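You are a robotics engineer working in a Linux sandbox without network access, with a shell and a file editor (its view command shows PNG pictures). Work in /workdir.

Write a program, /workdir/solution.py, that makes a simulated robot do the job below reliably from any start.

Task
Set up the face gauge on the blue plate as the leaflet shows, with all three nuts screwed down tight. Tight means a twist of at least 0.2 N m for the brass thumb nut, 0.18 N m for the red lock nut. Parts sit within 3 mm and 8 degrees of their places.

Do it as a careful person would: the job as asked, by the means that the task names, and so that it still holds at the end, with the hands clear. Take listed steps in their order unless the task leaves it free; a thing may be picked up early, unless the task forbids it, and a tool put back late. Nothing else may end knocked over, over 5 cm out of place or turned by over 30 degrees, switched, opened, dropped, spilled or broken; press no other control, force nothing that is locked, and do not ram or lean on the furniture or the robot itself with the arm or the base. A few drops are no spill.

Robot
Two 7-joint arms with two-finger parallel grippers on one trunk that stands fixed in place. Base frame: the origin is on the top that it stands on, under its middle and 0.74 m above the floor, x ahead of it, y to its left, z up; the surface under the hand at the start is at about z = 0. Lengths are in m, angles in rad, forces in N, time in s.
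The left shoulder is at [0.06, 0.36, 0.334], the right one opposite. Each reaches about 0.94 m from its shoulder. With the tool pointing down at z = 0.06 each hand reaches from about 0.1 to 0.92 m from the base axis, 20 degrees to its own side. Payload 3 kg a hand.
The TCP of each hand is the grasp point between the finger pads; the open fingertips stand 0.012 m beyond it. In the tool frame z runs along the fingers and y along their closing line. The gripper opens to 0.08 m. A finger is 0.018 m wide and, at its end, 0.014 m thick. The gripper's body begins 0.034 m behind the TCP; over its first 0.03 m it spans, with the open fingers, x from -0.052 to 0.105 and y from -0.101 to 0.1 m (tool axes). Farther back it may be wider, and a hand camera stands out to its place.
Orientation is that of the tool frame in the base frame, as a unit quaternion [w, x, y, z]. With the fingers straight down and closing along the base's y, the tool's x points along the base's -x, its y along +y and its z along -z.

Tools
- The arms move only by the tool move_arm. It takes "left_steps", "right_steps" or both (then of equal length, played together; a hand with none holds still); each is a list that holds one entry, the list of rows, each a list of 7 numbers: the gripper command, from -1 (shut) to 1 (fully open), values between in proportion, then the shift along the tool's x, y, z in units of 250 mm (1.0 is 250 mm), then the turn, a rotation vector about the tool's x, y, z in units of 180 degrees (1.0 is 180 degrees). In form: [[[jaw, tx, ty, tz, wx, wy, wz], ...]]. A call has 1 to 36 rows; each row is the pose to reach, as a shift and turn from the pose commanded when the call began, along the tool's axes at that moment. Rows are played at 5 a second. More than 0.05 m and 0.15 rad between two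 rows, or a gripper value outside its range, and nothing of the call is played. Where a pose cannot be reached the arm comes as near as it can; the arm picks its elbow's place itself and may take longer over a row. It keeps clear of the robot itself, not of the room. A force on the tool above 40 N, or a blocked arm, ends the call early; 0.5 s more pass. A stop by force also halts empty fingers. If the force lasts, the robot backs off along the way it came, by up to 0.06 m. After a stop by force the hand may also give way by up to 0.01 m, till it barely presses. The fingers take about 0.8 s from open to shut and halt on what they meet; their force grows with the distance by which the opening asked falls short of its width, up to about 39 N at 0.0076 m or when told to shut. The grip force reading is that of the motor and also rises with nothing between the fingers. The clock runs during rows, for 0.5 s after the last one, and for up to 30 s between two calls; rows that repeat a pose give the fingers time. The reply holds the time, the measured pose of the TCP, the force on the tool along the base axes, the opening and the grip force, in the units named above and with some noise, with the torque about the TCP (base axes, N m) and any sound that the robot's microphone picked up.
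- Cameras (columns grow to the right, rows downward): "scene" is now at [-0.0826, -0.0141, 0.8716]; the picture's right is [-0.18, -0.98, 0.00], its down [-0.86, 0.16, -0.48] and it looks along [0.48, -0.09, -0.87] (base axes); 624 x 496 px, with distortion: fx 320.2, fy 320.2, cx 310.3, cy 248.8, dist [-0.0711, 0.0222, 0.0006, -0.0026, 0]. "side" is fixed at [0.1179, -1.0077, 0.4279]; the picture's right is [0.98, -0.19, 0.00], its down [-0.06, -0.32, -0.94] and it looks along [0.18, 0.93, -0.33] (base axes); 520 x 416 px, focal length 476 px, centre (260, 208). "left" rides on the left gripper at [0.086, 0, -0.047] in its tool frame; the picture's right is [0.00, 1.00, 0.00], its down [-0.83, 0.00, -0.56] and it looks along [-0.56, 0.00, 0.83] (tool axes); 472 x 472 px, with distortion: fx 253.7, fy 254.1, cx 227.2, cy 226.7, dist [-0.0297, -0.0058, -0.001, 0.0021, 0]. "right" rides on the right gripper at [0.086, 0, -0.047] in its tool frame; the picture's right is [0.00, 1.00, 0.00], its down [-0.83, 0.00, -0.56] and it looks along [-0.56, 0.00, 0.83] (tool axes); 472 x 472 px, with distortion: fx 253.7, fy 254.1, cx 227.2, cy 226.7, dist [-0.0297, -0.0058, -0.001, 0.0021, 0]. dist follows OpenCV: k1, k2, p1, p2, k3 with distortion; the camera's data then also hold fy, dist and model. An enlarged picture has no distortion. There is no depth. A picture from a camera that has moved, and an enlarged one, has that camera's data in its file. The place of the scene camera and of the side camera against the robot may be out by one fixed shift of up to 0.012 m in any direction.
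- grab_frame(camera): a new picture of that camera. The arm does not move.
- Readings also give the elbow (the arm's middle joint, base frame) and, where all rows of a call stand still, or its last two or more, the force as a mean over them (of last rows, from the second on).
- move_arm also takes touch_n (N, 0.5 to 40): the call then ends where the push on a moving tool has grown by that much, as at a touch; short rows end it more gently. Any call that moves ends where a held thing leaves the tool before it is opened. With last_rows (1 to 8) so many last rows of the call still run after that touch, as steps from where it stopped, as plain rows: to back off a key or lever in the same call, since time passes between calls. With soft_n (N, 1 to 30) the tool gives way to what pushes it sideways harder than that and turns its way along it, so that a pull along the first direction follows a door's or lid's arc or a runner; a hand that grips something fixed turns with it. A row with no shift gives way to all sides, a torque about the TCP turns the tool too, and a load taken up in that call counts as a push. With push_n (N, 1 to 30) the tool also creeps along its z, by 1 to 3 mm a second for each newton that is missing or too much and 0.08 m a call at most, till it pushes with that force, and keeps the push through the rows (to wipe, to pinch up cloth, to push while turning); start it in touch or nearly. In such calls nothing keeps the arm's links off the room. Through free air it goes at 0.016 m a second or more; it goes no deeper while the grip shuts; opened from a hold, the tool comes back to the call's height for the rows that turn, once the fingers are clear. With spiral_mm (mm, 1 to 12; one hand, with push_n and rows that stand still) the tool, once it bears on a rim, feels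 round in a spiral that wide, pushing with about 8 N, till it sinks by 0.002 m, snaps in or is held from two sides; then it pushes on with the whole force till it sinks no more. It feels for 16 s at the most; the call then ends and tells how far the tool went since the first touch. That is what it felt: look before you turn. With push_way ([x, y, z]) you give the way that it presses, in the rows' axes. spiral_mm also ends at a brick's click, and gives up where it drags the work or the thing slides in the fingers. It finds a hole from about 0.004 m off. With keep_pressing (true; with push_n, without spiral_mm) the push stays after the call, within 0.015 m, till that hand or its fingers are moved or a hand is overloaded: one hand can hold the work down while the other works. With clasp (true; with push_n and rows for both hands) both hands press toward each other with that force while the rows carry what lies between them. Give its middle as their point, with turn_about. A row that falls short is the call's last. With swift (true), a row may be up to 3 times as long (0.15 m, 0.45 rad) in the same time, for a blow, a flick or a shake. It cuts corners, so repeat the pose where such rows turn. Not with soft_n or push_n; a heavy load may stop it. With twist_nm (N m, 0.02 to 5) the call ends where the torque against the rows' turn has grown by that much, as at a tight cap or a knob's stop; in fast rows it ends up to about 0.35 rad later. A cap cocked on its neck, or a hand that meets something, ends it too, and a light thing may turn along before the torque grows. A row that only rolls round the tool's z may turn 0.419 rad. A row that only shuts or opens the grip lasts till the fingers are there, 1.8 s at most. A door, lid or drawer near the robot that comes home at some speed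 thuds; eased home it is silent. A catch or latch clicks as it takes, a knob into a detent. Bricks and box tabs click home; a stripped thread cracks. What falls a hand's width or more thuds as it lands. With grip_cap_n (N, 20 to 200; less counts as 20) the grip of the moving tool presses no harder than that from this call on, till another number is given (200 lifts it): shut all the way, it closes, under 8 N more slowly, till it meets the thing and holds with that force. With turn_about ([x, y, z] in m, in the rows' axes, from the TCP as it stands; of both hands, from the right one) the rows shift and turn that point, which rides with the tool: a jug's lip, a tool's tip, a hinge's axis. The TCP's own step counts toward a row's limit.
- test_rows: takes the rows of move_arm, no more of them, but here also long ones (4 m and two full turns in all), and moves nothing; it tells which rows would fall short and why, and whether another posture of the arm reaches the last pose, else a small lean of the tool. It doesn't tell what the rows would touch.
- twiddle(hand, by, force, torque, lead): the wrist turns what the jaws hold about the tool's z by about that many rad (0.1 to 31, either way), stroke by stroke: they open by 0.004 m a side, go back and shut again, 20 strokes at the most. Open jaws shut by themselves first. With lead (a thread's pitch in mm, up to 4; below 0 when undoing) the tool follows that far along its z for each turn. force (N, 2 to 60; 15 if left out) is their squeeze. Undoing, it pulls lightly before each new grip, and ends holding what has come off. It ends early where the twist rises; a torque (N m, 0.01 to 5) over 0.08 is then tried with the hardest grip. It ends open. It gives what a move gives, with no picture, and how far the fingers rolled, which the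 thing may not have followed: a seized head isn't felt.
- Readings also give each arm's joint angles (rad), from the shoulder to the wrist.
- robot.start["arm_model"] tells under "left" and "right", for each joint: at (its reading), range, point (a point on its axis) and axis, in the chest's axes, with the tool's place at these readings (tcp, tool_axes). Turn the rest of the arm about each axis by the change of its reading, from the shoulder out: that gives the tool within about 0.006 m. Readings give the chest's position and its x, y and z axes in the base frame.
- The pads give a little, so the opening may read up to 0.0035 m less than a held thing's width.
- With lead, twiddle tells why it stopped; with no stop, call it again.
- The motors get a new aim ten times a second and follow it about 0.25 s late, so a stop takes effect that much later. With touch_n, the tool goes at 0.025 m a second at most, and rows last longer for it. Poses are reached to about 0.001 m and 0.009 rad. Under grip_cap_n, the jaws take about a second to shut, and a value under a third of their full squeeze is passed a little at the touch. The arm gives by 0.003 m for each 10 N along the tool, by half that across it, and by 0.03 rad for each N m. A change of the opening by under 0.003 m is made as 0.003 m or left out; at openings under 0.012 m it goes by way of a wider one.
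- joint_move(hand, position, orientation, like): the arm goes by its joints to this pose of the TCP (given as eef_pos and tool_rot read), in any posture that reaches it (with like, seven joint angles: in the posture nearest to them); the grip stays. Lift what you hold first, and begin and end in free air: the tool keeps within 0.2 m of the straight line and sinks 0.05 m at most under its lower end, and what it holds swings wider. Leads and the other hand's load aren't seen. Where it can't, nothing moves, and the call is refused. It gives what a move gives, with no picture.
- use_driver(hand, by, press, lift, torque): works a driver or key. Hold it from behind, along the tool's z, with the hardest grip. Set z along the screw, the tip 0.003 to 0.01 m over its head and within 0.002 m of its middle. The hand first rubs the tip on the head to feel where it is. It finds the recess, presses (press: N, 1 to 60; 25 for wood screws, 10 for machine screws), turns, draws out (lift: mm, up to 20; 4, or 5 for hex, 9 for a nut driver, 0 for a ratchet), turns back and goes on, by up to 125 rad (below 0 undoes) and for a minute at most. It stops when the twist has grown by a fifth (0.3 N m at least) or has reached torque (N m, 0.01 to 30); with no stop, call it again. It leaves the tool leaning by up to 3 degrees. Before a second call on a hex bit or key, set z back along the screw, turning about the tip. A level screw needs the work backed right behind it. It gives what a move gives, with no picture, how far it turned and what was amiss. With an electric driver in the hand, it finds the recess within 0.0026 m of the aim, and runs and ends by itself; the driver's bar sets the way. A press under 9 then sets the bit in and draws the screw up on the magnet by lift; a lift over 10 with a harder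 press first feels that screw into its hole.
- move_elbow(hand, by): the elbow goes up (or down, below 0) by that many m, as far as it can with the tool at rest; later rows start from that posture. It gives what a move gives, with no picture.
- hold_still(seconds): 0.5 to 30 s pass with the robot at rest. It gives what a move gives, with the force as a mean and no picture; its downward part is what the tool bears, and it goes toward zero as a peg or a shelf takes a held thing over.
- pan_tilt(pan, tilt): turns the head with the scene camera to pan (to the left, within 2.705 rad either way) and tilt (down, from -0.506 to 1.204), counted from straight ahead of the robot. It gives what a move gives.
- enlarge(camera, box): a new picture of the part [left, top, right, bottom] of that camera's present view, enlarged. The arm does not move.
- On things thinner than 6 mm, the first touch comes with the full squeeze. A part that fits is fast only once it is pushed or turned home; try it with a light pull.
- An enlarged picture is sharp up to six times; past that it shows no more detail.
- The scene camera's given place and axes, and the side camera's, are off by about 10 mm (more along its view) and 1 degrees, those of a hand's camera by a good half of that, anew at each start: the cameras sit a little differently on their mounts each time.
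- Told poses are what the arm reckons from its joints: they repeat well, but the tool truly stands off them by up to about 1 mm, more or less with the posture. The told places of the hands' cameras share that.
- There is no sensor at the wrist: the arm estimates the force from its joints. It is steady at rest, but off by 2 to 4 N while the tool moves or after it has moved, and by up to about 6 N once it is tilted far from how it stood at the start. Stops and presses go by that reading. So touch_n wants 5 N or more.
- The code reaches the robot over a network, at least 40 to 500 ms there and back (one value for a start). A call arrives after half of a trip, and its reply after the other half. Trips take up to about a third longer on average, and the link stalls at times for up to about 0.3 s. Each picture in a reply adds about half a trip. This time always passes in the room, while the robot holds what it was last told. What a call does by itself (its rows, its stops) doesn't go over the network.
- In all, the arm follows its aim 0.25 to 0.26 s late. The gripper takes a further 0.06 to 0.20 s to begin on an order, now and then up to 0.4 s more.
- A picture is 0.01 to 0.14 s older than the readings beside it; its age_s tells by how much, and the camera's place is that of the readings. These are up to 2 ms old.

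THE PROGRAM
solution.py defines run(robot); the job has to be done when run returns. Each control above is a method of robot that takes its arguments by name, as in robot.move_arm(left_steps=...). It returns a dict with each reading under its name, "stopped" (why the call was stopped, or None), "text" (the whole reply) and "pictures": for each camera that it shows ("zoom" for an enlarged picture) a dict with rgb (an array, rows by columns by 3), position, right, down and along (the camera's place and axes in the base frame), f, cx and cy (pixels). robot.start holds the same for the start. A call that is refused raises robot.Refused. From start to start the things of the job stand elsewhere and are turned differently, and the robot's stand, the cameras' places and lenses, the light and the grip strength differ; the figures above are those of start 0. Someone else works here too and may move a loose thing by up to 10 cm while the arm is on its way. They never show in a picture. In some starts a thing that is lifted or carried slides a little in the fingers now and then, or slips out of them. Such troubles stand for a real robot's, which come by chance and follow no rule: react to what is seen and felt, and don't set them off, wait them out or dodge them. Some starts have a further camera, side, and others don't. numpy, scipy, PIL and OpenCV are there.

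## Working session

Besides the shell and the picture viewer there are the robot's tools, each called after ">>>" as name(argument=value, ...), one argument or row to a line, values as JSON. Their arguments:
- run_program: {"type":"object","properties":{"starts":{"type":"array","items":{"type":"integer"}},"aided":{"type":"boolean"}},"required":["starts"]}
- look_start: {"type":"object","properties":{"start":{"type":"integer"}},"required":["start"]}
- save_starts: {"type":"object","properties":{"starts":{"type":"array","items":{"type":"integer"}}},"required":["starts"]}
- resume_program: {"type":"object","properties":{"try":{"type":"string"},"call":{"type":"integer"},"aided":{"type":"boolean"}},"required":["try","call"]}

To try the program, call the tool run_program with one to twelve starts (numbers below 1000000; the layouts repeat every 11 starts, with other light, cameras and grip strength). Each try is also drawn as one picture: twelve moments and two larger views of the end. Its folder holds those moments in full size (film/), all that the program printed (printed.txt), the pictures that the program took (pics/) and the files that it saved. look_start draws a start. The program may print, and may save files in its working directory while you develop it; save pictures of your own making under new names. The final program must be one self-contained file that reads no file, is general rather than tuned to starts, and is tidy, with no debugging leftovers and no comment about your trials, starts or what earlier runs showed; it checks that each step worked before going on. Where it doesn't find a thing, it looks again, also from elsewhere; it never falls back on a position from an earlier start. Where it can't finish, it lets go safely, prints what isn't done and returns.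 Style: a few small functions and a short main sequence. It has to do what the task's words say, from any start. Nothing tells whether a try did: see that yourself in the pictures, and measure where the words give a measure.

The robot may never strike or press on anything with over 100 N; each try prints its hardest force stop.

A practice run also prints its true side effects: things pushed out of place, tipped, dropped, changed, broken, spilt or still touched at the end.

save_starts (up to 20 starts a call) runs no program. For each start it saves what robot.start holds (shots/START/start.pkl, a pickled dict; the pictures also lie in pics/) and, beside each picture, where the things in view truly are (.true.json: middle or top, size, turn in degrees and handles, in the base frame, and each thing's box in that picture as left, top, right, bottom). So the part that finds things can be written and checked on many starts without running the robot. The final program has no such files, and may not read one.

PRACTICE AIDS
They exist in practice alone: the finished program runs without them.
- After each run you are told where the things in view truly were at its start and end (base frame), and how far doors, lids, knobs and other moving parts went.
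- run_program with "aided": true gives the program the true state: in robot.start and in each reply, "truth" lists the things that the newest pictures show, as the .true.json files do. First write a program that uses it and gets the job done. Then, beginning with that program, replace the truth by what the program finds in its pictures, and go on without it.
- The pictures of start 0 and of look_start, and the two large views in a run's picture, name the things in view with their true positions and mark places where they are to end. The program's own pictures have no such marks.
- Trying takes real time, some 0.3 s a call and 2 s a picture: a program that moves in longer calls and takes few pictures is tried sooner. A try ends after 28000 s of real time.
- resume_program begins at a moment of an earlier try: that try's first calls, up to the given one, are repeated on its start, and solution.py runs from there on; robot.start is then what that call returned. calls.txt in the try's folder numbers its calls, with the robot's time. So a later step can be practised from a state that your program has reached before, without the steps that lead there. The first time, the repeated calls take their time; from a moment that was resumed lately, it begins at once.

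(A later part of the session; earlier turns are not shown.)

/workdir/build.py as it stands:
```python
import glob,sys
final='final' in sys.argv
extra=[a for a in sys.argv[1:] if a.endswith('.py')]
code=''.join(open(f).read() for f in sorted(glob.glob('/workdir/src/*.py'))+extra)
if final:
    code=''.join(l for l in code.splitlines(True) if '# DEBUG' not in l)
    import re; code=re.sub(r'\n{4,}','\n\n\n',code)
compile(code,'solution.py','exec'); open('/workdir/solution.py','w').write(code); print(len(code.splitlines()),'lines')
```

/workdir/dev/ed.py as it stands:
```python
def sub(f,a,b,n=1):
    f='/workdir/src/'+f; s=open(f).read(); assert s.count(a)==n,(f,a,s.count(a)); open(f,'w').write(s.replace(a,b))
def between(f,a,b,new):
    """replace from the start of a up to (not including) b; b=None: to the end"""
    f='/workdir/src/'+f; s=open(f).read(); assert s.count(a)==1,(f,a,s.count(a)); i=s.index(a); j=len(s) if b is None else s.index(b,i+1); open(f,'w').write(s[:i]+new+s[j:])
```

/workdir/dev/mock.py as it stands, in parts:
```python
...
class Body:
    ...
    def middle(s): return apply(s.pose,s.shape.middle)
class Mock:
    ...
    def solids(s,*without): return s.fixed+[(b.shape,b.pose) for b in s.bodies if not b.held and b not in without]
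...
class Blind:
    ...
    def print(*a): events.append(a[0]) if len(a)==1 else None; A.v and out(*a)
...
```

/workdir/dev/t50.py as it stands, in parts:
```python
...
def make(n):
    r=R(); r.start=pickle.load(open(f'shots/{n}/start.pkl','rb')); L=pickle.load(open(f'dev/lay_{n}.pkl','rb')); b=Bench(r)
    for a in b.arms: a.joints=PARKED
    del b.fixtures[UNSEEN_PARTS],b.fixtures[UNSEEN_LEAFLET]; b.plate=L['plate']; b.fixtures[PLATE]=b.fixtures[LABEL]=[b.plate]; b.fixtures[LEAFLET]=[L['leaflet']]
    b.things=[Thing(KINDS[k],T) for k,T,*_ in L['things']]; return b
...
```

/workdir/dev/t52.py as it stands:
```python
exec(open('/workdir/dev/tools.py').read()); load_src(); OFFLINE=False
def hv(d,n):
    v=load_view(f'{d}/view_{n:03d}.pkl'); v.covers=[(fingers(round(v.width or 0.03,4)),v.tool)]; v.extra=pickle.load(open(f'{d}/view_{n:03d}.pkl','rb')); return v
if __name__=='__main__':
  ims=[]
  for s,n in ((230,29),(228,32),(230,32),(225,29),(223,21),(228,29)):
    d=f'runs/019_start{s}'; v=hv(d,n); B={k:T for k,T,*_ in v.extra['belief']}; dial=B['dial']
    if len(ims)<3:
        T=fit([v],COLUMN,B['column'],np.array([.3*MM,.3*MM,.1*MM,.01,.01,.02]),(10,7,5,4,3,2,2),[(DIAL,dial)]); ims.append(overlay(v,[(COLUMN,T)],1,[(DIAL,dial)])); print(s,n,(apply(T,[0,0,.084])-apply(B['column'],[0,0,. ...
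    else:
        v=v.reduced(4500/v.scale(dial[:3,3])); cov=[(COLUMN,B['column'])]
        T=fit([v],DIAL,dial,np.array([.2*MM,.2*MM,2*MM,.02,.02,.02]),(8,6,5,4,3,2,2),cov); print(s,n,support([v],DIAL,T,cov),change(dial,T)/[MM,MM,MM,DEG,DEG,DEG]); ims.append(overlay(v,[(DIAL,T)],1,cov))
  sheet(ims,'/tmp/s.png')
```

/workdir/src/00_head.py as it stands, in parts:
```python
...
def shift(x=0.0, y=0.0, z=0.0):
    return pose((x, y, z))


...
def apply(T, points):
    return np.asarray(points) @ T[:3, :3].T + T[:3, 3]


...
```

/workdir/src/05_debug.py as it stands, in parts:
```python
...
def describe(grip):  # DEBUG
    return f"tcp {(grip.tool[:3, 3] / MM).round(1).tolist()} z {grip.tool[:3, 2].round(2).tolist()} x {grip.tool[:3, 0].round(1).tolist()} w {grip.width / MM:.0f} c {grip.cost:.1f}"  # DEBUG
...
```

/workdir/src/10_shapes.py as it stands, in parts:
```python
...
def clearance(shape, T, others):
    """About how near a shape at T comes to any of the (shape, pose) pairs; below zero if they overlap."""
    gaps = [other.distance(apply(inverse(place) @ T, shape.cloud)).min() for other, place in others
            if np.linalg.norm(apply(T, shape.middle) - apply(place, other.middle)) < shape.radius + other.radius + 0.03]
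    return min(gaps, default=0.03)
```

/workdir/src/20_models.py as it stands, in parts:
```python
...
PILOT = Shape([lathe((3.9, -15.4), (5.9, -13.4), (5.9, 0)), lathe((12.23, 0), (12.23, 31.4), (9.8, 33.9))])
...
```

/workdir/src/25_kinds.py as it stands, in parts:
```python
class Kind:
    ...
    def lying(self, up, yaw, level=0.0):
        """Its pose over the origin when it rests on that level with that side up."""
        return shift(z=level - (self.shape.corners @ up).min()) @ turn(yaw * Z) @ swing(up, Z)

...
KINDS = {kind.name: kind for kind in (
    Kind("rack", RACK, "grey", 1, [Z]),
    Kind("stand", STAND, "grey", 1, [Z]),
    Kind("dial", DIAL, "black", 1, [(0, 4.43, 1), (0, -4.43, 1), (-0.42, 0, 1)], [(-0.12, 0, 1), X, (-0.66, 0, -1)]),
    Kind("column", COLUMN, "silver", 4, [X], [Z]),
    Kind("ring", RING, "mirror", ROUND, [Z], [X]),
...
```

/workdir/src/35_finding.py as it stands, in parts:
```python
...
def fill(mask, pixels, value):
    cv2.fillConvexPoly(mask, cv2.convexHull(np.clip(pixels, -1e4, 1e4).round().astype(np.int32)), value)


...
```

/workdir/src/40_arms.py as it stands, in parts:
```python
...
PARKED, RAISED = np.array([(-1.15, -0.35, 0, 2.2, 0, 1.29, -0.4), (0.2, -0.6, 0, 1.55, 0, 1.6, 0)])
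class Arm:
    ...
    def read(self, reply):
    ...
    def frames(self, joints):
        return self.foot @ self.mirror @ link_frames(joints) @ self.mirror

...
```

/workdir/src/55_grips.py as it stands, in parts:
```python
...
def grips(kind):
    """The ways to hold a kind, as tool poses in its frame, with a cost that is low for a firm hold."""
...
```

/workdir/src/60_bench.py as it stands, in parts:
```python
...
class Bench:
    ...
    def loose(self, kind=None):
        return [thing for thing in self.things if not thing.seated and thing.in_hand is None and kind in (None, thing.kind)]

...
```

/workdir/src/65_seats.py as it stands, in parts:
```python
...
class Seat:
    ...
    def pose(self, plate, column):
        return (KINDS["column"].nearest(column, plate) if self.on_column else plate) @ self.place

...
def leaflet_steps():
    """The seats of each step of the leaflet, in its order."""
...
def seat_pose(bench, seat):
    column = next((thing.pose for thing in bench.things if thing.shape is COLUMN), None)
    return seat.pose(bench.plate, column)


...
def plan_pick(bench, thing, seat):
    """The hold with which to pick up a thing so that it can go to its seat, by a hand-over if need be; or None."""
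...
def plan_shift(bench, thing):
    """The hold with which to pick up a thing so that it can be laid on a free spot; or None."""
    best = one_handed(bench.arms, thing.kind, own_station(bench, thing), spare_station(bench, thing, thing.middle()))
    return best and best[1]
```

```bash
cd /workdir && cat src/80_job.py src/90_main.py dev/harness.py dev/exp3.py dev/mock.py dev/t57.py dev/t50.py
```

```text
# ---------------------------------------------------------------- the job

def find_in_seat(bench, seat):
    """Looks from some side whether a part that has gone missing is in the seat; tells whether it is."""
    thing = Thing(seat.kind, seat_pose(bench, seat))
    arm = take_vantage(bench, bench.arms, thing.middle(), 0.2, RANDOM.uniform(0, 2 * math.pi, 4))
    height = height_in_seat(bench, arm, thing, seat) if arm else None
    if height is not None:
        bench.things.append(thing)
        if height < 4 * MM and not seat.lead:
            seat.fill(thing, seat_pose(bench, seat))
    return height is not None


def find_again(bench, seat):
    """Looks for what was lost or moved: in the seat and close by first, then with the head, then all over the bench."""
    place = seat_pose(bench, seat)[:3, 3]
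    near, bench.doubt = place if bench.doubt is None else bench.doubt, None
    kinds = [kind for kind in KINDS.values() if kind.name in PINCHES and bench.missing(kind)]
    if seat.kind in kinds and np.linalg.norm((near - place)[:2]) < 0.08 and any(find_in_seat(bench, seat) for _ in range(2)):
        return
    if kinds:
        glance(bench, near)
    if not kinds or any(bench.missing(kind) for kind in kinds):
        survey(bench, bench_picture(bench), (0.6, 0.38))
    search(bench, [seat.kind, *kinds], near)
    if not bench.loose(seat.kind):
        raise Trouble(f"no {seat.kind.name} was found")


def examine(bench, thing):
    """Takes a close look at a thing from wherever a hand's camera can see it."""
    thing.examined = True
    arm = take_vantage(bench, bench.arms, thing.middle(), 0.2)
    if arm:
        inspect(bench, arm, thing)


def shift_aside(bench, thing):
    """Moves a loose thing to a free spot; tells whether there was a way to."""
    hold = thing.kind.name in PINCHES and plan_shift(bench, thing)
    if hold:
        log("shift aside", thing.kind.name)  # DEBUG
        pick(bench, thing, hold, lambda: plan_shift(bench, thing))
        if hold.arm.load or bench.other(hold.arm).load:
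            put_down(bench, bench.holder())
    return bool(hold)


def in_the_way(bench, seat):
    """The loose things that lie where the seat's part has to go."""
    place = seat_pose(bench, seat)
    return [thing for thing in bench.loose() if any(
        clearance(thing.shape, thing.pose, [(seat.kind.shape, shift(z=up) @ place)]) < 2 * MM for up in (0, seat.depth / 2, seat.depth))]


def make_way(bench, seat, things):
    """Moves one thing that may be keeping these parts from the seat: one on or near the seat, one near them, or one of them."""
    crowded = not one_handed(bench.arms, seat.kind, seat_station(bench, things[0], seat))
    spots = np.array([seat_pose(bench, seat)[:3, 3]] if crowded else [thing.middle() for thing in things])
    apart = {other: np.linalg.norm(spots - other.middle(), axis=1).min() - other.shape.radius for other in bench.loose()}
    nearby = sorted((other for other in apart if apart[other] < 0.08), key=lambda other: (other.shifts, other not in things, apart[other]))
    if not any(shift_aside(bench, other) for other in in_the_way(bench, seat) or nearby):
        bench.barred.clear()
        bench.doubt = spots[0]
        raise Trouble(f"there is no way to take the {seat.kind.name}")


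def fetch(bench, seat):
    """Picks up a part for the seat, or else moves what keeps it from that."""
    place, blocking = seat_pose(bench, seat)[:3, 3], in_the_way(bench, seat)
    things = sorted(bench.loose(seat.kind), key=lambda thing: np.linalg.norm(thing.middle() - place) - thing.pose[2, 2] - 3 * (thing in blocking))
    for thing in things:
        hold = set(blocking) <= {thing} and plan_pick(bench, thing, seat)
        if hold:
            return pick(bench, thing, hold, lambda: plan_pick(bench, thing, seat))
    unsure = next((thing for thing in blocking or things if not thing.examined), None)
    return examine(bench, unsure) if unsure else make_way(bench, seat, things)


def deliver(bench, arm, seat):
    """Takes the held thing one stage nearer to the seat: into it, into the other hand, or to a better place to be gripped."""
    if arm.load.kind is not seat.kind or arm.load.tries >= 3:
        return put_down(bench, arm)
    target = seat_station(bench, arm.load, seat, above=MM)
    hold = target.hold(arm, held_grip(arm))
    log("deliver", hold and hold.cost, describe(held_grip(arm)))  # DEBUG
    if not hold or hold.cost > 14:
        measure_load(bench, arm)
        hold, take = target.hold(arm, held_grip(arm)), plan_take(bench, arm, target)
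        if take and (not hold or hold.cost > 14):
            return hand_over(bench, arm, take, target)
    return insert(bench, arm, seat, hold) if hold else put_down(bench, arm)


def recover(bench, seat, trouble):
    """Lifts the hands clear of the work, and forgets where a lost thing was."""
    if isinstance(trouble, Lost) and not bench.holder():
        bench.things.remove(trouble.thing)
        bench.doubt, bench.unsure = trouble.near, [(seat.kind.shape, seat_pose(bench, seat))]
    for arm in bench.arms:
        if arm.tool[2, 3] < 0.1:
            arm.slide((0.1 - arm.tool[2, 3]) * Z, pace=0.015, touch_n=10)


def install(bench, seat):
    """Gets a part into its seat, going on from whatever state each stage leaves."""
    trouble = None
    for _ in range(40):
        try:
            if trouble:
                pending, trouble = trouble, None
                recover(bench, seat, pending)
            if bench.holder():
                deliver(bench, bench.holder(), seat)
            elif bench.doubt is not None or not bench.loose(seat.kind):
                find_again(bench, seat)
            else:
                fetch(bench, seat)
        except (Trouble, bench.robot.Refused) as error:
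            trouble = error
            print(f"{seat.kind.name}: {error}")
            log("TROUBLE", error)  # DEBUG
        if seat.thing:
            bench.barred.clear()
            bench.unsure = []
            return
    raise Trouble(f"the {seat.kind.name} could not be fitted")


def clear_away(bench):
    """Lays down whatever is still held and takes both hands away from the work."""
    for _ in range(3):
        try:
            if bench.holder():
                put_down(bench, bench.holder())
            for arm in bench.arms:
                bench.park(arm)
            return
        except (Trouble, bench.robot.Refused) as error:
            print(error)


def run(robot):
    bench = Bench(robot)
    seats = [seat for step in leaflet_steps() for seat in step]
    try:
        get_bearings(bench)
        for seat in seats:
            install(bench, seat)
    except (Trouble, robot.Refused) as error:
        print(error)
    clear_away(bench)
    undone = [f"a {seat.kind.name} is not {'tight' if seat.thing else 'fitted'}" for seat in seats if seat.slack or not seat.thing]
    print("Not done: " + "; ".join(undone) if undone else "The face gauge is set up and its three nuts are tight.")


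def count_calls(robot, first=0):
    class Counting:
        calls = first
        def __getattr__(self, name):
            value = getattr(robot, name)
            if name in ("start", "Refused"): return value
            def call(**k):
                reply = value(**k)
                Counting.calls += 1
                LAST.update({k: v for k, v in reply.items() if k != 'pictures' and v is not None})
                return reply
            return call
    return Counting()

def save_state(bench, steps, tag):
    state = dict(plate=bench.plate, head=bench.head_mount, mounts=[a.mount for a in bench.arms], leaflet=bench.fixtures.get(LEAFLET), jaws=[a.jaws for a in bench.arms],
                 things=[(t.kind.name, t.pose, t.seated) for t in bench.things], seats=[[bench.things.index(s.thing) if s.thing in bench.things else None for s in step] for step in steps],
                 start={k: bench.robot.start[k] for k in ("arm_model", "chest position")}, calls=bench.robot.calls,
                 lens={a.name: {k: v for k, v in bench.robot.start["pictures"][a.name].items() if k in ("f", "cx", "cy")} for a in bench.arms})
    pickle.dump(state, open(f"state_{bench.robot.calls}.pkl", "wb")); log("STATE", tag, bench.robot.calls)

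def resumed(robot):
    import base64
    s = pickle.loads(base64.b64decode(STATE))
    robot.start.update(s["start"]); robot.start["pictures"] = {k: {**v, "rgb": np.zeros((472, 472, 3), np.uint8)} for k, v in s["lens"].items()}
    bench = Bench(count_calls(robot, s["calls"])); steps = leaflet_steps()
    del bench.fixtures[UNSEEN_PARTS], bench.fixtures[UNSEEN_LEAFLET]
    bench.plate, bench.head_mount = s["plate"], s["head"]; bench.fixtures[PLATE] = bench.fixtures[LABEL] = [s["plate"]]; bench.fixtures[LEAFLET] = s["leaflet"]
    for a, m, j in zip(bench.arms, s["mounts"], s["jaws"]): a.mount, a.jaws = m, j
    for name, T, seated in s["things"]:
        bench.things.append(Thing(KINDS[name], T)); bench.things[-1].seated = seated
    for step, ids in zip(steps, s["seats"]):
        for seat, i in zip(step, ids): seat.thing = None if i is None else bench.things[i]
    return bench, steps

def run(robot):
    import resource, traceback
    try:
        if "STATE" in globals():
            bench, steps = resumed(robot); LAST['bench'] = bench
        else:
            bench = Bench(count_calls(robot)); steps = leaflet_steps(); LAST['bench'] = bench
            get_bearings(bench); save_state(bench, steps, "bearings")
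        for step in steps:
            for seat in step:
                if not seat.thing:
                    install(bench, seat); save_state(bench, steps, seat.kind.name)
        log("DONE")
    except Exception:
        log("FAILED", traceback.format_exc())
    clear_away(bench)
    log("MEM", resource.getrusage(0).ru_maxrss // 1024)
# python dev/mock.py [-v] [-t TROUBLE] [-s SEED] LAYOUT...   kinematic stand-in for the robot with true-state vision
exec(open('/workdir/dev/tools.py').read()); load_src()
import argparse, traceback
ap=argparse.ArgumentParser(); ap.add_argument('-v',action='store_true'); ap.add_argument('-t',type=float,default=0); ap.add_argument('-s',type=int,default=0); ap.add_argument('-f',type=int,default=0); ap.add_argument('n',type=int,nargs='+'); A=ap.parse_args()
OFFLINE=A.v
class Body:
    def __init__(s,kind,T): s.kind,s.shape,s.pose,s.held,s.seated=kind,kind.shape,T,{},False
    def middle(s): return apply(s.pose,s.shape.middle)
class Mock:
    class Refused(Exception): pass
    def __init__(s,n,seed):
        s.rng=np.random.default_rng(seed*100+n); s.start=pickle.load(open(f'shots/{n}/start.pkl','rb')); L=pickle.load(open(f'dev/lay_{n}.pkl','rb'))
        s.plate,s.leaflet=L['plate'],L['leaflet']; s.bodies=[Body(KINDS[k],T) for k,T,*_ in L['things']]
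        if n==5:
            s.bodies=[b for b in s.bodies if b.kind.name!='pilot']+[Body(KINDS['pilot'],shift(0.089,0.002,0.0154))]
        s.arms={a:Arm(s,a) for a in ('left','right')}; s.t=0; s.calls=collections.Counter(); s.notes=[]; s.turns=0
        s.fixed=[(MAST,np.eye(4)),(PLATE,s.plate),(LEAFLET,s.leaflet)]+[(FOOT,a.foot) for a in s.arms.values()]
        for a in s.arms.values(): a.tool=a.frames(a.joints)[0,-1]
    def note(s,*a):
        s.notes.append(' '.join(map(str,a))); log('MOCK',*a)
    def reply(s,stopped=None):
        r={'stopped':stopped,'text':'every row','t':s.t}
        for n,a in s.arms.items():
            *xyz,w=Rotation.from_matrix(a.tool[:3,:3]).as_quat()
            r.update({f'{n}_eef_pos':a.tool[:3,3].copy(),f'{n}_tool_rot':[w,*xyz],f'{n}_joint angles':a.joints.copy(),f'{n}_width':a.width,f'{n}_contact_force':[0,0,0],f'{n}_grasp_force':0})
        return r
    def solids(s,*without): return s.fixed+[(b.shape,b.pose) for b in s.bodies if not b.held and b not in without]
    def other(s,a): return next(o for o in s.arms.values() if o is not a)
    def guard(s,a,J):
        o=s.other(a); ob=Obstacles(s.fixed,o.balls(o.joints)[0]); g=ob.arm_gaps(a,J,hands=False)[:,1:4].min(1)
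        ob.clouds=[ob.clouds[1]]*2
        return np.minimum(g,[ob.box_gaps(shift(z=0)@T,hand_boxes(a.width)).min() if T[2,3]>0.03 or 1 else 1 for T in a.frames(J)[:,-1]])
    def put(s,a,j,T,ob):
        a.joints,a.tool=j,T
        g=min(ob.box_gaps(T,hand_boxes(a.width+0.002),hand=False).min(),ob.arm_gaps(a,j)[0,0])
        if g<-0.0012: s.note('HAND HIT',a.name,T[:3,3].round(3),round(g*1000,1))
        for b in s.bodies:
            if a in b.held:
                b.pose=T@b.held[a]; c=clearance(b.shape,b.pose,s.solids())
                if c<-0.002 and not s.near_seat(b): s.note('LOAD HIT',b.kind.name,b.middle().round(3),round(c*1000,1))
    def near_seat(s,b): return any(np.linalg.norm((seat.pose(s.plate,s.plate@shift(0.077))[:2,3]-b.pose[:2,3]))<0.002 for st in leaflet_steps() for seat in st if seat.kind is b.kind) or b.kind.name in('button','pilot','column') and b.pose[2,3]<0.045
    def scatter(s,b,at,spread):
        for i in range(300):
            up=b.kind.rests[s.rng.integers(len(b.kind.rests))]; p=at[:2]+s.rng.normal(size=2)*spread*(1+i/30)
            lv=PLATE_TOP if PLATE.distance(apply(inverse(s.plate),[[*p,0.02]]))[0]<-0.008 else 0
            T=b.kind.lying(up,s.rng.uniform(0,6.3),lv); T=shift(*(p-apply(T,b.shape.middle)[:2]))@T
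            if on_bench(T[:3,3]) and clearance(b.shape,shift(z=0.001)@T,s.solids(b))>0.0005: b.pose=T; return
    def trouble(s,a):
        for b in s.bodies:
            if list(b.held)==[a] and b.pose[2,3]>0.08 and s.rng.random()<0.04*A.t:
                b.held={}; a.width=0; s.scatter(b,b.middle(),0.03); s.note('slip',b.kind.name,b.middle().round(3),b.pose[2,:3].round(1))
        if not any(b.held for b in s.bodies) and s.rng.random()<0.01*A.t:
            free=[b for b in s.bodies if not b.seated and b.kind.name in PINCHES and b.pose[2,3]<0.0215 and np.linalg.norm(b.middle()-a.tool[:3,3])>0.07]
            if free:
                b=min(free,key=lambda b:np.linalg.norm(b.middle()-a.tool[:3,3])); s.scatter(b,b.middle(),0.04); s.note('moved',b.kind.name,b.middle().round(3))
    def joint_move(s,hand,position,orientation,like):
        s.calls['joint']+=1; a=s.arms[hand]; J=np.linspace(a.joints,like,int(np.abs(like-a.joints).max()/0.05)+2); g=s.guard(a,J)
        if g.min()<min(g[0],0)-0.003: s.note('refused',hand,round(g.min(),3)); raise s.Refused('no way')
        ob=Obstacles(s.solids())
        for j in J[1:]: s.put(a,j,a.frames(j)[0,-1],ob)
        s.trouble(a); return s.reply()
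    def walk(s,a,rows):
        j,T0=a.joints,a.tool
        for row in rows:
            T=T0@nudge(np.eye(4),np.r_[np.array(row[1:4])*0.25,np.array(row[4:])*math.pi]); j=a.follow(j,T)
            if j is None: return
            yield j,T
    def test_rows(s,**k):
        (n,rows),=k.items(); return {'text':'every row' if len(list(s.walk(s.arms[n[:-6]],rows[0])))==len(rows[0]) else 'no'}
    def move_arm(s,touch_n=None,push_n=None,spiral_mm=None,push_way=None,**k):
        s.calls['move']+=1; (n,rows),=k.items(); a,rows=s.arms[n[:-6]],rows[0]; want=(rows[0][0]+1)*0.04
        assert len(rows)<=36,len(rows)
        R=np.array([[0]*7]+rows); assert np.linalg.norm(np.diff(R[:,1:4],axis=0),axis=1).max()*0.25<=0.05 and np.linalg.norm(np.diff(R[:,4:],axis=0),axis=1).max()*math.pi<=0.15
        if want>0.001:
            a.width=want
            for b in s.bodies:
                if a in b.held:
                    del b.held[a]
                    if not b.held and not s.near_seat(b):
                        h=apply(b.pose,b.shape.corners)[:,2].min(); up=max(b.kind.rests,key=lambda u:max(b.pose[2,:3]@S[:3,:3]@u for S in symmetries(b.kind)))
                        s.note('laid',b.kind.name,b.middle().round(3),round(h*1000,1)); b.pose=shift(z=-h)@b.pose
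                        if max(b.pose[2,:3]@S[:3,:3]@up for S in symmetries(b.kind))<0.97: s.scatter(b,b.middle(),0.005)
        elif not any(a in b.held for b in s.bodies):
            w=a.width; a.width=0
            for b in s.bodies:
                p=apply(inverse(a.tool)@b.pose,b.shape.cloud); p=p[(np.abs(p[:,0])<0.009)&(np.abs(p[:,2]-0.0025)<0.0095)&(np.abs(p[:,1])<w/2+0.001)]
                if len(p)>2: a.width=np.ptp(p[:,1])-0.0012; b.held[a]=inverse(a.tool)@b.pose; break
        steps=list(s.walk(a,rows)); ob=Obstacles(s.solids(*[b for b in s.bodies if b.kind.name.endswith('nut') and s.near_seat(b)])); moved=steps and gap(a.tool,steps[-1][1])[0]>1e-4
        for j,T in steps if moved else (): s.put(a,j,T,ob)
        if len(steps)<len(rows): s.note('short',a.name,a.tool[:3,3].round(3))
        if moved and a.tool[2,3]>0.09: s.trouble(a)
        return s.reply()
    def twiddle(s,hand,**k):
        a=s.arms[hand]; a.width=0.039
        for b in s.bodies: b.held.pop(a,None)
        return {**s.reply('torque asked for'),'fingers rolled':15}
    def hold_still(s,**k): return s.reply()
    def pan_tilt(s,**k): return s.reply()
class Blind:
    number=0; camera='scene'; pose=np.eye(4); told=np.eye(4)
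    def __init__(s,at=None): s.at=at; s.balls=[]
    def reduced(s,f): return s
    def scale(s,p): return 1
def look(arm,points,border=0): arm.read(arm.robot.hold_still()); return Blind(np.reshape(points,(-1,3)).mean(0))
Arm.look=look
fit=lambda views,shape,T,*a,**k:T; support=lambda *a,**k:1.0
find_plate=lambda view:M.plate; find_leaflet=lambda view:M.leaflet; sight_plate=lambda v,p:(1,M.plate); solve_mounts=lambda s,p:(M.plate,{'left':np.eye(4),'right':np.eye(4)})
def bench_picture(bench):
    for arm in bench.arms: bench.park(arm)
    M.calls['head']+=1; return Blind()
def calibrate(bench,plate,real=calibrate):
    def named(arm,points,border=0): v=look(arm,points); v.camera=arm.name; return v
    Arm.look=named; real(bench,plate); Arm.look=look
def body_of(thing,within):
    return min((b for b in M.bodies if b.kind is thing.kind and not b.held and not b.seated and np.linalg.norm(b.middle()-thing.middle())<within),key=lambda b:np.linalg.norm(b.middle()-thing.middle()),default=None)
def survey(bench,view,passes):
    sees=lambda p:view.at is None or np.linalg.norm((p-view.at)[:2])<0.12
    for t in bench.loose():
        if sees(t.middle()) and not body_of(t,0.005): bench.things.remove(t)
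    for b in M.bodies:
        if sees(b.middle()) and not b.held and not b.seated and bench.missing(b.kind) and not any(body_of(t,0.005) is b for t in bench.loose()):
            bench.things.append(Thing(b.kind,shift(*M.rng.normal(size=2)*0.0007)@b.pose))
def inspect(bench,arm,thing):
    b=body_of(thing,0.015)
    if not b: raise Lost(thing,thing.middle(),f'the {thing.kind.name} is not where it was seen')
    thing.pose,thing.examined=thing.kind.nearest(b.pose,thing.pose),True
def measure_load(bench,arm):
    arm.read(M.hold_still()); b=next(b for b in M.bodies if M.arms[arm.name] in b.held); arm.load.in_hand=b.kind.nearest(b.held[M.arms[arm.name]],arm.load.in_hand)
sight_seat=lambda bench,arm,seat:seat_pose(bench,seat)
def height_in_seat(bench,arm,thing,seat):
    P=seat_pose(bench,seat); b=next((b for b in M.bodies if b.kind is thing.kind and not b.held and gap(b.kind.nearest(b.pose,P),P)[0]<0.003),None)
    if b: b.seated=True; thing.pose=b.pose=P; return 0.0
for n in A.n:
    M=Mock(n,A.s); t0=time.process_time(); bench=Bench(M); seats=[seat for step in leaflet_steps() for seat in step]; events=[]; times=[]
    out=print
    def print(*a): events.append(a[0]) if len(a)==1 else None; A.v and out(*a)
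    real_over=hand_over
    def hand_over(*a): events.append('hand-over '+a[1].load.kind.name); real_over(*a)
    try:
        get_bearings(bench); times.append(round(time.process_time()-t0))
        for i,seat in enumerate(seats):
            if i<A.f:
                t=bench.loose(seat.kind)[0]; b=body_of(t,0.01); t.pose=b.pose=seat_pose(bench,seat); t.seated=b.seated=True; seat.thing=t; continue
            t1=time.process_time(); install(bench,seat); times.append(round(time.process_time()-t1))
        result='OK'
    except Exception: result='FAILED '+traceback.format_exc()[-700:]
    clear_away(bench); print=out; hand_over=real_over
    squash=lambda L:[f'{k}*{len(g)}' if len(g)>1 else g[0] for k,g in ((k,list(g)) for k,g in itertools.groupby(L,key=lambda x:x[:14]))]
    hits=[g[0]+f' *{len(g)}' for g in (list(g) for k,g in itertools.groupby(M.notes,key=lambda x:x[:14]))]
    print(f'L{n} s{A.s}',result,round(time.process_time()-t0),'s',times,dict(M.calls),'\n   ',squash(events),'\n   ',hits[:25],flush=True)
# python dev/t57.py LAYOUT:KIND:INDEX ...: plan the pick of one thing with everything before its step seated, and route to it
exec(open('/workdir/dev/t50.py').read().split("if __name__")[0])
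for job in sys.argv[1:]:
    n,name,i=job.split(':'); name=name.replace('_',' '); b=make(int(n))
    if n=='5': b.things=[t for t in b.things if t.kind.name!='pilot']+[Thing(KINDS['pilot'],shift(0.089,0.002,0.0154))]
    for a in b.arms: a.joints=PARKED.copy(); a.tool=a.frames(a.joints)[0,-1]
    seats=[s for st in leaflet_steps() for s in st]
    for seat in seats:
        if seat.kind.name==name: break
        seat.fill(b.loose(seat.kind)[0],seat_pose(b,seat))
    for k,th in enumerate(b.loose(KINDS[name])):
        if i!='*' and k!=int(i): continue
        t0=time.time(); h=plan_pick(b,th,seat) or print("  shift") or plan_shift(b,th); t1=time.time()
        if not h: print(job,th.middle().round(3),'NONE',round(t1-t0)); continue
        o=b.other(h.arm); o.joints=o.aside(h.station.spot); h.arm.jaws=h.arm.width=0.04
        r=route(h.arm,b.obstacles(h.arm),h.joints,[]); o.joints=PARKED.copy()
        print(job,th.middle().round(3),h.arm.name,describe(h.grip),'cost',round(h.cost,1),'slant',h.station.rise[-1].round(3),h.joints.round(2),'route',r and len(r),'s',round(t1-t0),round(time.time()-t1),flush=True)
# python dev/t50.py LAYOUT KIND [index]: best margins for taking a thing
exec(open('/workdir/dev/tools.py').read()); load_src(); OFFLINE=False
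class R: pass
def make(n):
    r=R(); r.start=pickle.load(open(f'shots/{n}/start.pkl','rb')); L=pickle.load(open(f'dev/lay_{n}.pkl','rb')); b=Bench(r)
    for a in b.arms: a.joints=PARKED
    del b.fixtures[UNSEEN_PARTS],b.fixtures[UNSEEN_LEAFLET]; b.plate=L['plate']; b.fixtures[PLATE]=b.fixtures[LABEL]=[b.plate]; b.fixtures[LEAFLET]=[L['leaflet']]
    b.things=[Thing(KINDS[k],T) for k,T,*_ in L['things']]; return b
if __name__=='__main__':
    b=make(int(sys.argv[1])); kind=KINDS[sys.argv[2]]; th=b.loose(kind)[int(sys.argv[3]) if len(sys.argv)>3 else 0]; print(th.middle())
    st=own_station(b,th); rows=[]
    for g in grips(kind):
        for i,t in enumerate(st.tilts(g)):
            if not np.isfinite(t): continue
            T=st.poses[i]@g.tool
            for a in b.arms:
                ob=st.obstacles[a]; hg=ob.box_gaps(T,hand_boxes(g.width+0.008))[2:].min(); J=a.postures(T)
                if len(J) and hg>-0.02:
                    ag=ob.arm_gaps(a,J); k=ag.min(1).argmax(); rows.append((min(hg,ag[k].min()),a.name,round(math.acos(-T[2,2])/DEG),T[:3,2].round(1),T[:3,0].round(1),round(hg*1000),(ag[k]*1000).round(),J[k].round(2),st.squeeze(T,g.width)[0],st.reach(a,T) is not None))
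    for name in ('left','right'):
        for lo,hi in ((0,5),(5,20),(20,35),(35,90)):
            for r in sorted((r for r in rows if r[1]==name and lo<=r[2]<hi),key=lambda r:-r[0])[:1]: print(round(r[0]*1000),*r[1:])
```

```bash
cd /workdir && export OMP_NUM_THREADS=1 && python build.py dev/harness.py dev/exp3.py && python - <<'E'
exec(open('/workdir/dev/ed.py').read())
s=open('/workdir/dev/mock.py').read()
s=s.replace("spiral_mm=None,push_way=None,**k","spiral_mm=None,push_way=None,twist_nm=None,**k").replace("f'{n}_grasp_force':0}","f'{n}_grasp_force':0,f'{n}_wrist_torque':[0,0,0]}")
open('/workdir/dev/mock.py','w').write(s)
E
cat > dev/t67.py <<'E'
exec(open('/workdir/dev/t50.py').read().split("if __name__")[0])
for name in ('button','pilot','sleeve'):
    G=grips(KINDS[name]); print(name,len(G),collections.Counter(round(g.width*1000,1) for g in G), [round(g.cost,1) for g in G if g.width>0.0238 and name!='pilot' or g.width>0.04][:6])
b=make(3)
for a in b.arms: a.joints=PARKED.copy(); a.tool=a.frames(a.joints)[0,-1]
seats=[s for st in leaflet_steps() for s in st]
for seat in seats[:3]: seat.fill(b.loose(seat.kind)[0],seat_pose(b,seat))
th=b.loose(KINDS['pilot'])[0]; print(th.middle(),th.pose.round(2), b.plate.round(3))
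for yaw in (0,math.pi):
    T=KINDS['pilot'].lying(X,yaw+math.pi/2); T=shift(*(np.array([0.161,0.056,0])-apply(T,PILOT.middle))[:2])@T; th.pose=T; print(T[:3,2].round(2), clearance(PILOT,T,b.solids(th)))
    t0=time.time(); h=plan_pick(b,th,seats[3]) or print("  shift") or plan_shift(b,th)
    print(h and (h.arm.name,describe(h.grip),h.cost), round(time.time()-t0))
E
(python dev/t67.py > /tmp/t67.txt 2>&1 &) ; time python dev/t57.py 7:ring:0 3:ring:0 3:red_nut:0 5:red_nut:0 '4:clamp:*' '6:clamp:*' 8:dial:0 5:pilot:0; cat /tmp/t67.txt
```

```text
2233 lines
7:ring:0 [-0.025 -0.18   0.008] right tcp [-1.9, 0.0, 16.2] z [0.26, 0.0, -0.97] x [-1.0, 0.0, -0.3] w 52 c 1.4 cost 3.1 slant [0.   0.   0.08] [ 2.13  0.26 -0.52  2.68 -2.6  -0.53  0.05] route None s 7 2
3:ring:0 [ 0.181 -0.348  0.008] left tcp [-15.5, 0.0, 17.9] z [0.39, 0.0, -0.92] x [-0.9, 0.0, -0.4] w 51 c 7.7 cost 5.1 slant [0.04  0.    0.065] [ 0.7   1.22  0.87  1.13 -0.47  1.2  -1.76] route 2 s 11 0
3:red_nut:0 [ 0.068 -0.187  0.007] left tcp [-0.0, 0.0, 16.5] z [0.0, 0.0, -1.0] x [-1.0, 0.0, -0.0] w 25 c 1.5 cost 1.2 slant [0.    0.04  0.065] [ 0.73  0.45  0.76  2.34 -0.61  0.55  0.15] route 2 s 11 1
  shift
5:red_nut:0 [ 0.085 -0.228  0.007] left tcp [-2.9, 0.0, 15.9] z [0.39, 0.0, -0.92] x [-0.9, 0.0, -0.4] w 25 c 1.4 cost 4.3 slant [0.    0.04  0.065] [ 1.1   0.39  0.51  2.47  0.87 -0.1  -1.18] route 2 s 9 1
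4:clamp:* [ 0.383 -0.187  0.005] left tcp [-0.0, 0.0, 13.5] z [0.0, 0.0, -1.0] x [-1.0, 0.0, -0.0] w 22 c 0.7 cost 0.6 slant [0.   0.   0.08] [ 0.96  0.59  0.09  1.88 -0.08  0.67 -3.29] route 2 s 2 1
  shift
4:clamp:* [ 0.227 -0.319  0.005] left tcp [1.0, -0.0, 13.5] z [0.0, 0.0, -1.0] x [-0.0, 1.0, 0.0] w 60 c 1.1 cost 1.3 slant [0.04  0.    0.065] [ 0.72  0.96  0.72  1.48 -0.71  0.97 -1.48] route 2 s 2 0
  shift
6:clamp:* [ 0.175 -0.256  0.005] left tcp [1.0, -4.0, 13.5] z [0.0, 0.0, -1.0] x [-0.0, -1.0, -0.0] w 60 c 1.9 cost 2.8 slant [0.028 0.028 0.065] [ 1.26  0.52  0.07  2.02 -0.06  0.61 -0.95] route 2 s 3 1
6:clamp:* [ 0.356 -0.225  0.005] right tcp [-0.0, 0.0, 13.5] z [0.0, 0.0, -1.0] x [-1.0, 0.0, -0.0] w 22 c 0.7 cost 1.0 slant [0.   0.   0.08] [ 0.37 -0.05  0.07  2.95  0.02  0.24  1.41] route 1 s 0 0
  shift
8:dial:0 [0.095 0.05  0.015] right tcp [-57.4, -0.2, 35.0] z [0.0, 0.97, 0.26] x [-0.0, -0.3, 1.0] w 16 c 2.1 cost 2.3 slant [0.04  0.    0.065] [ 0.61  0.46  0.7   2.24 -0.34  1.07  0.23] route 2 s 43 0
5:pilot:0 [0.089 0.002 0.025] right tcp [3.7, 0.0, 28.5] z [-0.5, 0.0, -0.87] x [-0.9, 0.0, 0.5] w 24 c 1.4 cost 1.9 slant [0.04  0.    0.065] [-0.03  0.23  1.12  2.64  0.41  0.69  0.75] route 2 s 37 0
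button 532 Counter({12.1: 451, 7.9: 76, 24.0: 5}) [np.float64(2.6), np.float64(3.6), np.float64(3.6), np.float64(4.9), np.float64(4.9)]
pilot 721 Counter({24.5: 715, 49.3: 6}) [np.float64(2.4), np.float64(2.4), np.float64(3.4), np.float64(3.4), np.float64(3.4), np.float64(3.4)]
sleeve 786 Counter({18.0: 780, 27.3: 6}) [np.float64(2.4), np.float64(2.4), np.float64(3.4), np.float64(3.4), np.float64(3.4), np.float64(3.4)]
[0.14718863 0.08619765 0.01222884] [[-0.    0.   -1.    0.16]
 [ 0.    1.    0.    0.09]
 [ 1.   -0.   -0.    0.01]
 [ 0.    0.    0.    1.  ]] [[1.    0.    0.    0.245]
 [0.    1.    0.    0.04 ]
 [0.    0.    1.    0.022]
 [0.    0.    0.    1.   ]]
[-0. -1.  0.] 0.026469999999999987
('right', 'tcp [-0.0, -7.5, 9.2] z [0.0, 1.0, -0.0] x [-1.0, 0.0, -0.0] w 49 c 2.4', np.float64(0.445235177732491)) 39
[0. 1. 0.] 0.026469999999999987
('right', 'tcp [-0.0, -7.5, 9.2] z [0.0, 1.0, -0.0] x [-1.0, 0.0, -0.0] w 49 c 2.4', np.float64(0.68112522803352)) 39
real	2m12.857s
user	2m10.114s
sys	0m0.408s
```

```bash
cd /workdir && grep -n "ring" -A3 runs/023_start227/log.txt | grep -v "] check \|] found " | cut -c1-220 | head -40; export OMP_NUM_THREADS=1; python dev/t62.py runs/023_start223 button 18 19 13
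```

```text
--
20:[ 112| 22] STATE bearings 34
21-[ 122| 32] direct 3.8829
22-[ 122| 32] hold button [0.1193, 0.0331, 0.012] right tcp [-1.9, 0.0, 15.2] z [0.26, 0.0, -0.97] x [-1.0, 0.0, -0.3] w 12 c 1.9 0.6861 0.008
23-[ 149| 33] inspect 8 button [0.71, 0.72, 0.36, 0.24, 0.71] [-0.8, -1.2, 0.0] [0.0, 0.0, 1.0]
--
83:[ 548| 96] hold ring [-0.0245, -0.1788, 0.0076] right tcp [-1.9, 0.0, 16.2] z [0.26, 0.0, -0.97] x [-1.0, 0.0, -0.3] w 52 c 1.4 2.5936 0.008
84-[ 553|101] right no route [0.96, 0.068, 0.169, 2.609, -0.01, 0.459, -0.175] [2.1414, 0.2608, -0.5372, 2.6758, -2.5921, -0.5352, 0.0414]
85-[ 553|101] TROUBLE the right arm found no way
86-[ 563|111] direct 5.582
87:[ 563|111] hold ring [-0.0245, -0.1788, 0.0076] left tcp [-2.9, 0.0, 15.9] z [0.39, 0.0, -0.92] x [-0.9, 0.0, -0.4] w 52 c 1.4 2.8977 0.008
88:[ 604|112] inspect 30 ring [0.74, 0.74, 0.73] [0.5, -1.4, -0.1] [0.0, 0.0, 1.0]
89-[ 611|119] direct 5.0623
90:[ 611|119] hold ring [-0.024, -0.1802, 0.0076] left tcp [4.0, 0.0, 14.0] z [0.0, 0.0, -1.0] x [-1.0, 0.0, -0.0] w 52 c 2.1 2.3855 0.008
91:[ 633|121] inspect 31 ring [0.72, 0.72, 0.71] [0.1, 0.3, -0.1] [0.0, 0.0, 1.0]
92-[ 640|129] direct 4.7575
93-[ 659|129] in None [-0.19, -0.1, -0.1, 0.28, -0.16, -0.1]
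94-[ 662|129] closed left 51.6 of 52.1 40.9 [-0.4, 1.5, 2.1]
--
96:[ 677|132] TROUBLE the ring is not in the fingers
99-[ 684|135] direct 2.7023
100:[ 684|135] hold ring [0.0439, -0.182, 0.0076] left tcp [-0.0, 0.0, 14.0] z [0.0, 0.0, -1.0] x [-1.0, 0.0, -0.0] w 52 c 1.1 1.1214 0.008
101:[ 693|135] inspect 33 ring [0.71, 0.71, 0.34, 0.34, 0.7] [0.2, -0.2, -0.0] [0.0, 0.0, 1.0]
102-[ 695|137] direct 2.6302
103-[ 705|137] in None [0.07, -0.43, -0.08, 0.18, -0.14, -0.3]
104-[ 708|137] closed left 51.6 of 52.1 40.8 [-0.6, 3.4, 1.1]
--
107:[ 737|140] in hand 35 ring 0.873 1 [-0.23, 0.2, 0.53, 0.01, 0.05, 0.06]
108-[ 752|140] lowered False [0.47, 0.34, 0.26] [-2.7, 1.6, -0.1]
109-[ 760|140] plate 36 0.839 [0.11, -0.04, -0.16, 0.03, -0.05, -0.04]
110-[ 763|140] seated 37 0.8981 [0.39, 0.35, -0.24, -0.03, 0.09, -0.08] t 516.1
111:[ 763|140] STATE ring 227
112-[ 769|146] direct 3.4581
113-[ 769|146] hold sleeve [0.3905, 0.0363, 0.0137] right tcp [-0.0, 0.0, 21.0] z [0.0, 0.0, -1.0] x [-1.0, 0.0, -0.0] w 18 c 0.8 0.2334 0.008
114-[ 792|147] inspect 38 sleeve [0.69, 0.69, 0.25, 0.25, 0.68] [-0.1, 0.7, -0.0] [0.0, 0.0, 1.0]
18 [([0.235, 0.057, 0.022], 0), ([0.175, 0.032, 0.006], 90), ([0.264, 0.04, 0.022], 0)]
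   0.57 [0.1739 0.0326 0.006 ] [ 1. -0.  0.] fresh 0.54 76 support 0.61 spill 0.19
   0.41 [0.1796 0.0327 0.012 ] [-0. -0.  1.] fresh 0.62 63 support 0.35 spill 0.2
   0.56 [0.1739 0.0326 0.006 ] [ 1. -0.  0.] fresh 0.54 76 support 0.61 spill 0.19
   0.3 [0.1733 0.035  0.006 ] [ 1. -0.  0.] fresh 0.46 82 support 0.29 spill 0.29
   0.32 [0.177  0.0335 0.012 ] [ 0.  0. -1.] fresh 0.54 81 support 0.28 spill 0.19
19 [([0.235, 0.057, 0.022], 0), ([0.175, 0.032, 0.006], 90), ([0.264, 0.04, 0.022], 0)]
   0.54 [0.1739 0.0325 0.006 ] [ 1. -0.  0.] fresh 0.55 72 support 0.58 spill 0.28
   0.4 [0.1805 0.0324 0.012 ] [-0.  0.  1.] fresh 0.7 118 support 0.32 spill 0.3
   0.27 [0.1728 0.0351 0.006 ] [ 1.  0. -0.] fresh 0.46 81 support 0.26 spill 0.38
   0.31 [0.1718 0.032  0.006 ] [ 1. -0. -0.] fresh 0.57 80 support 0.26 spill 0.3
   0.27 [0.1733 0.0325 0.012 ] [-0.  0. -1.] fresh 0.58 82 support 0.19 spill 0.34
13 [([0.128, 0.251, 0.012], 0), ([0.175, 0.032, 0.006], 90), ([0.264, 0.04, 0.022], 0)]
   0.52 [0.1263 0.2535 0.012 ] [ 0. -0.  1.] fresh 0.64 70 support 0.55 spill 0.62
   0.52 [0.1263 0.2535 0.012 ] [-0. -0.  1.] fresh 0.64 70 support 0.55 spill 0.62
   0.23 [0.1286 0.2535 0.012 ] [-0. -0. -1.] fresh 0.51 85 support 0.22 spill 0.63
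   0.14 [0.1065 0.2733 0.006 ] [ 1. -0.  0.] fresh 0.41 65 support 0.15 spill 0.72
```

```bash
cd /workdir && export OMP_NUM_THREADS=1
cp -r src /tmp/src_mock; grep -n "def load_src" -A6 dev/tools.py; (nohup python -u dev/mock.py -t 1 -s 1 1 2 9 10 3 4 0 8 > /tmp/mock_a.txt 2>&1 &); python build.py dev/harness.py dev/exp3.py
```

```text
3:def load_src(*names):
4-    code=''.join(open(f).read() for f in sorted(glob.glob('/workdir/src/*.py')) if not names or any(n in f for n in names))
5-    exec(compile(code,'src','exec'),globals())
6-def overlay(view,items,zoom=2,covers=()):
7-    im=cv2.resize(view.rgb,None,fx=zoom,fy=zoom,interpolation=cv2.INTER_CUBIC)
8-    for k,(shape,T) in enumerate(items):
9-        _,px,_=view.edges(shape,T,covers)
2233 lines
```

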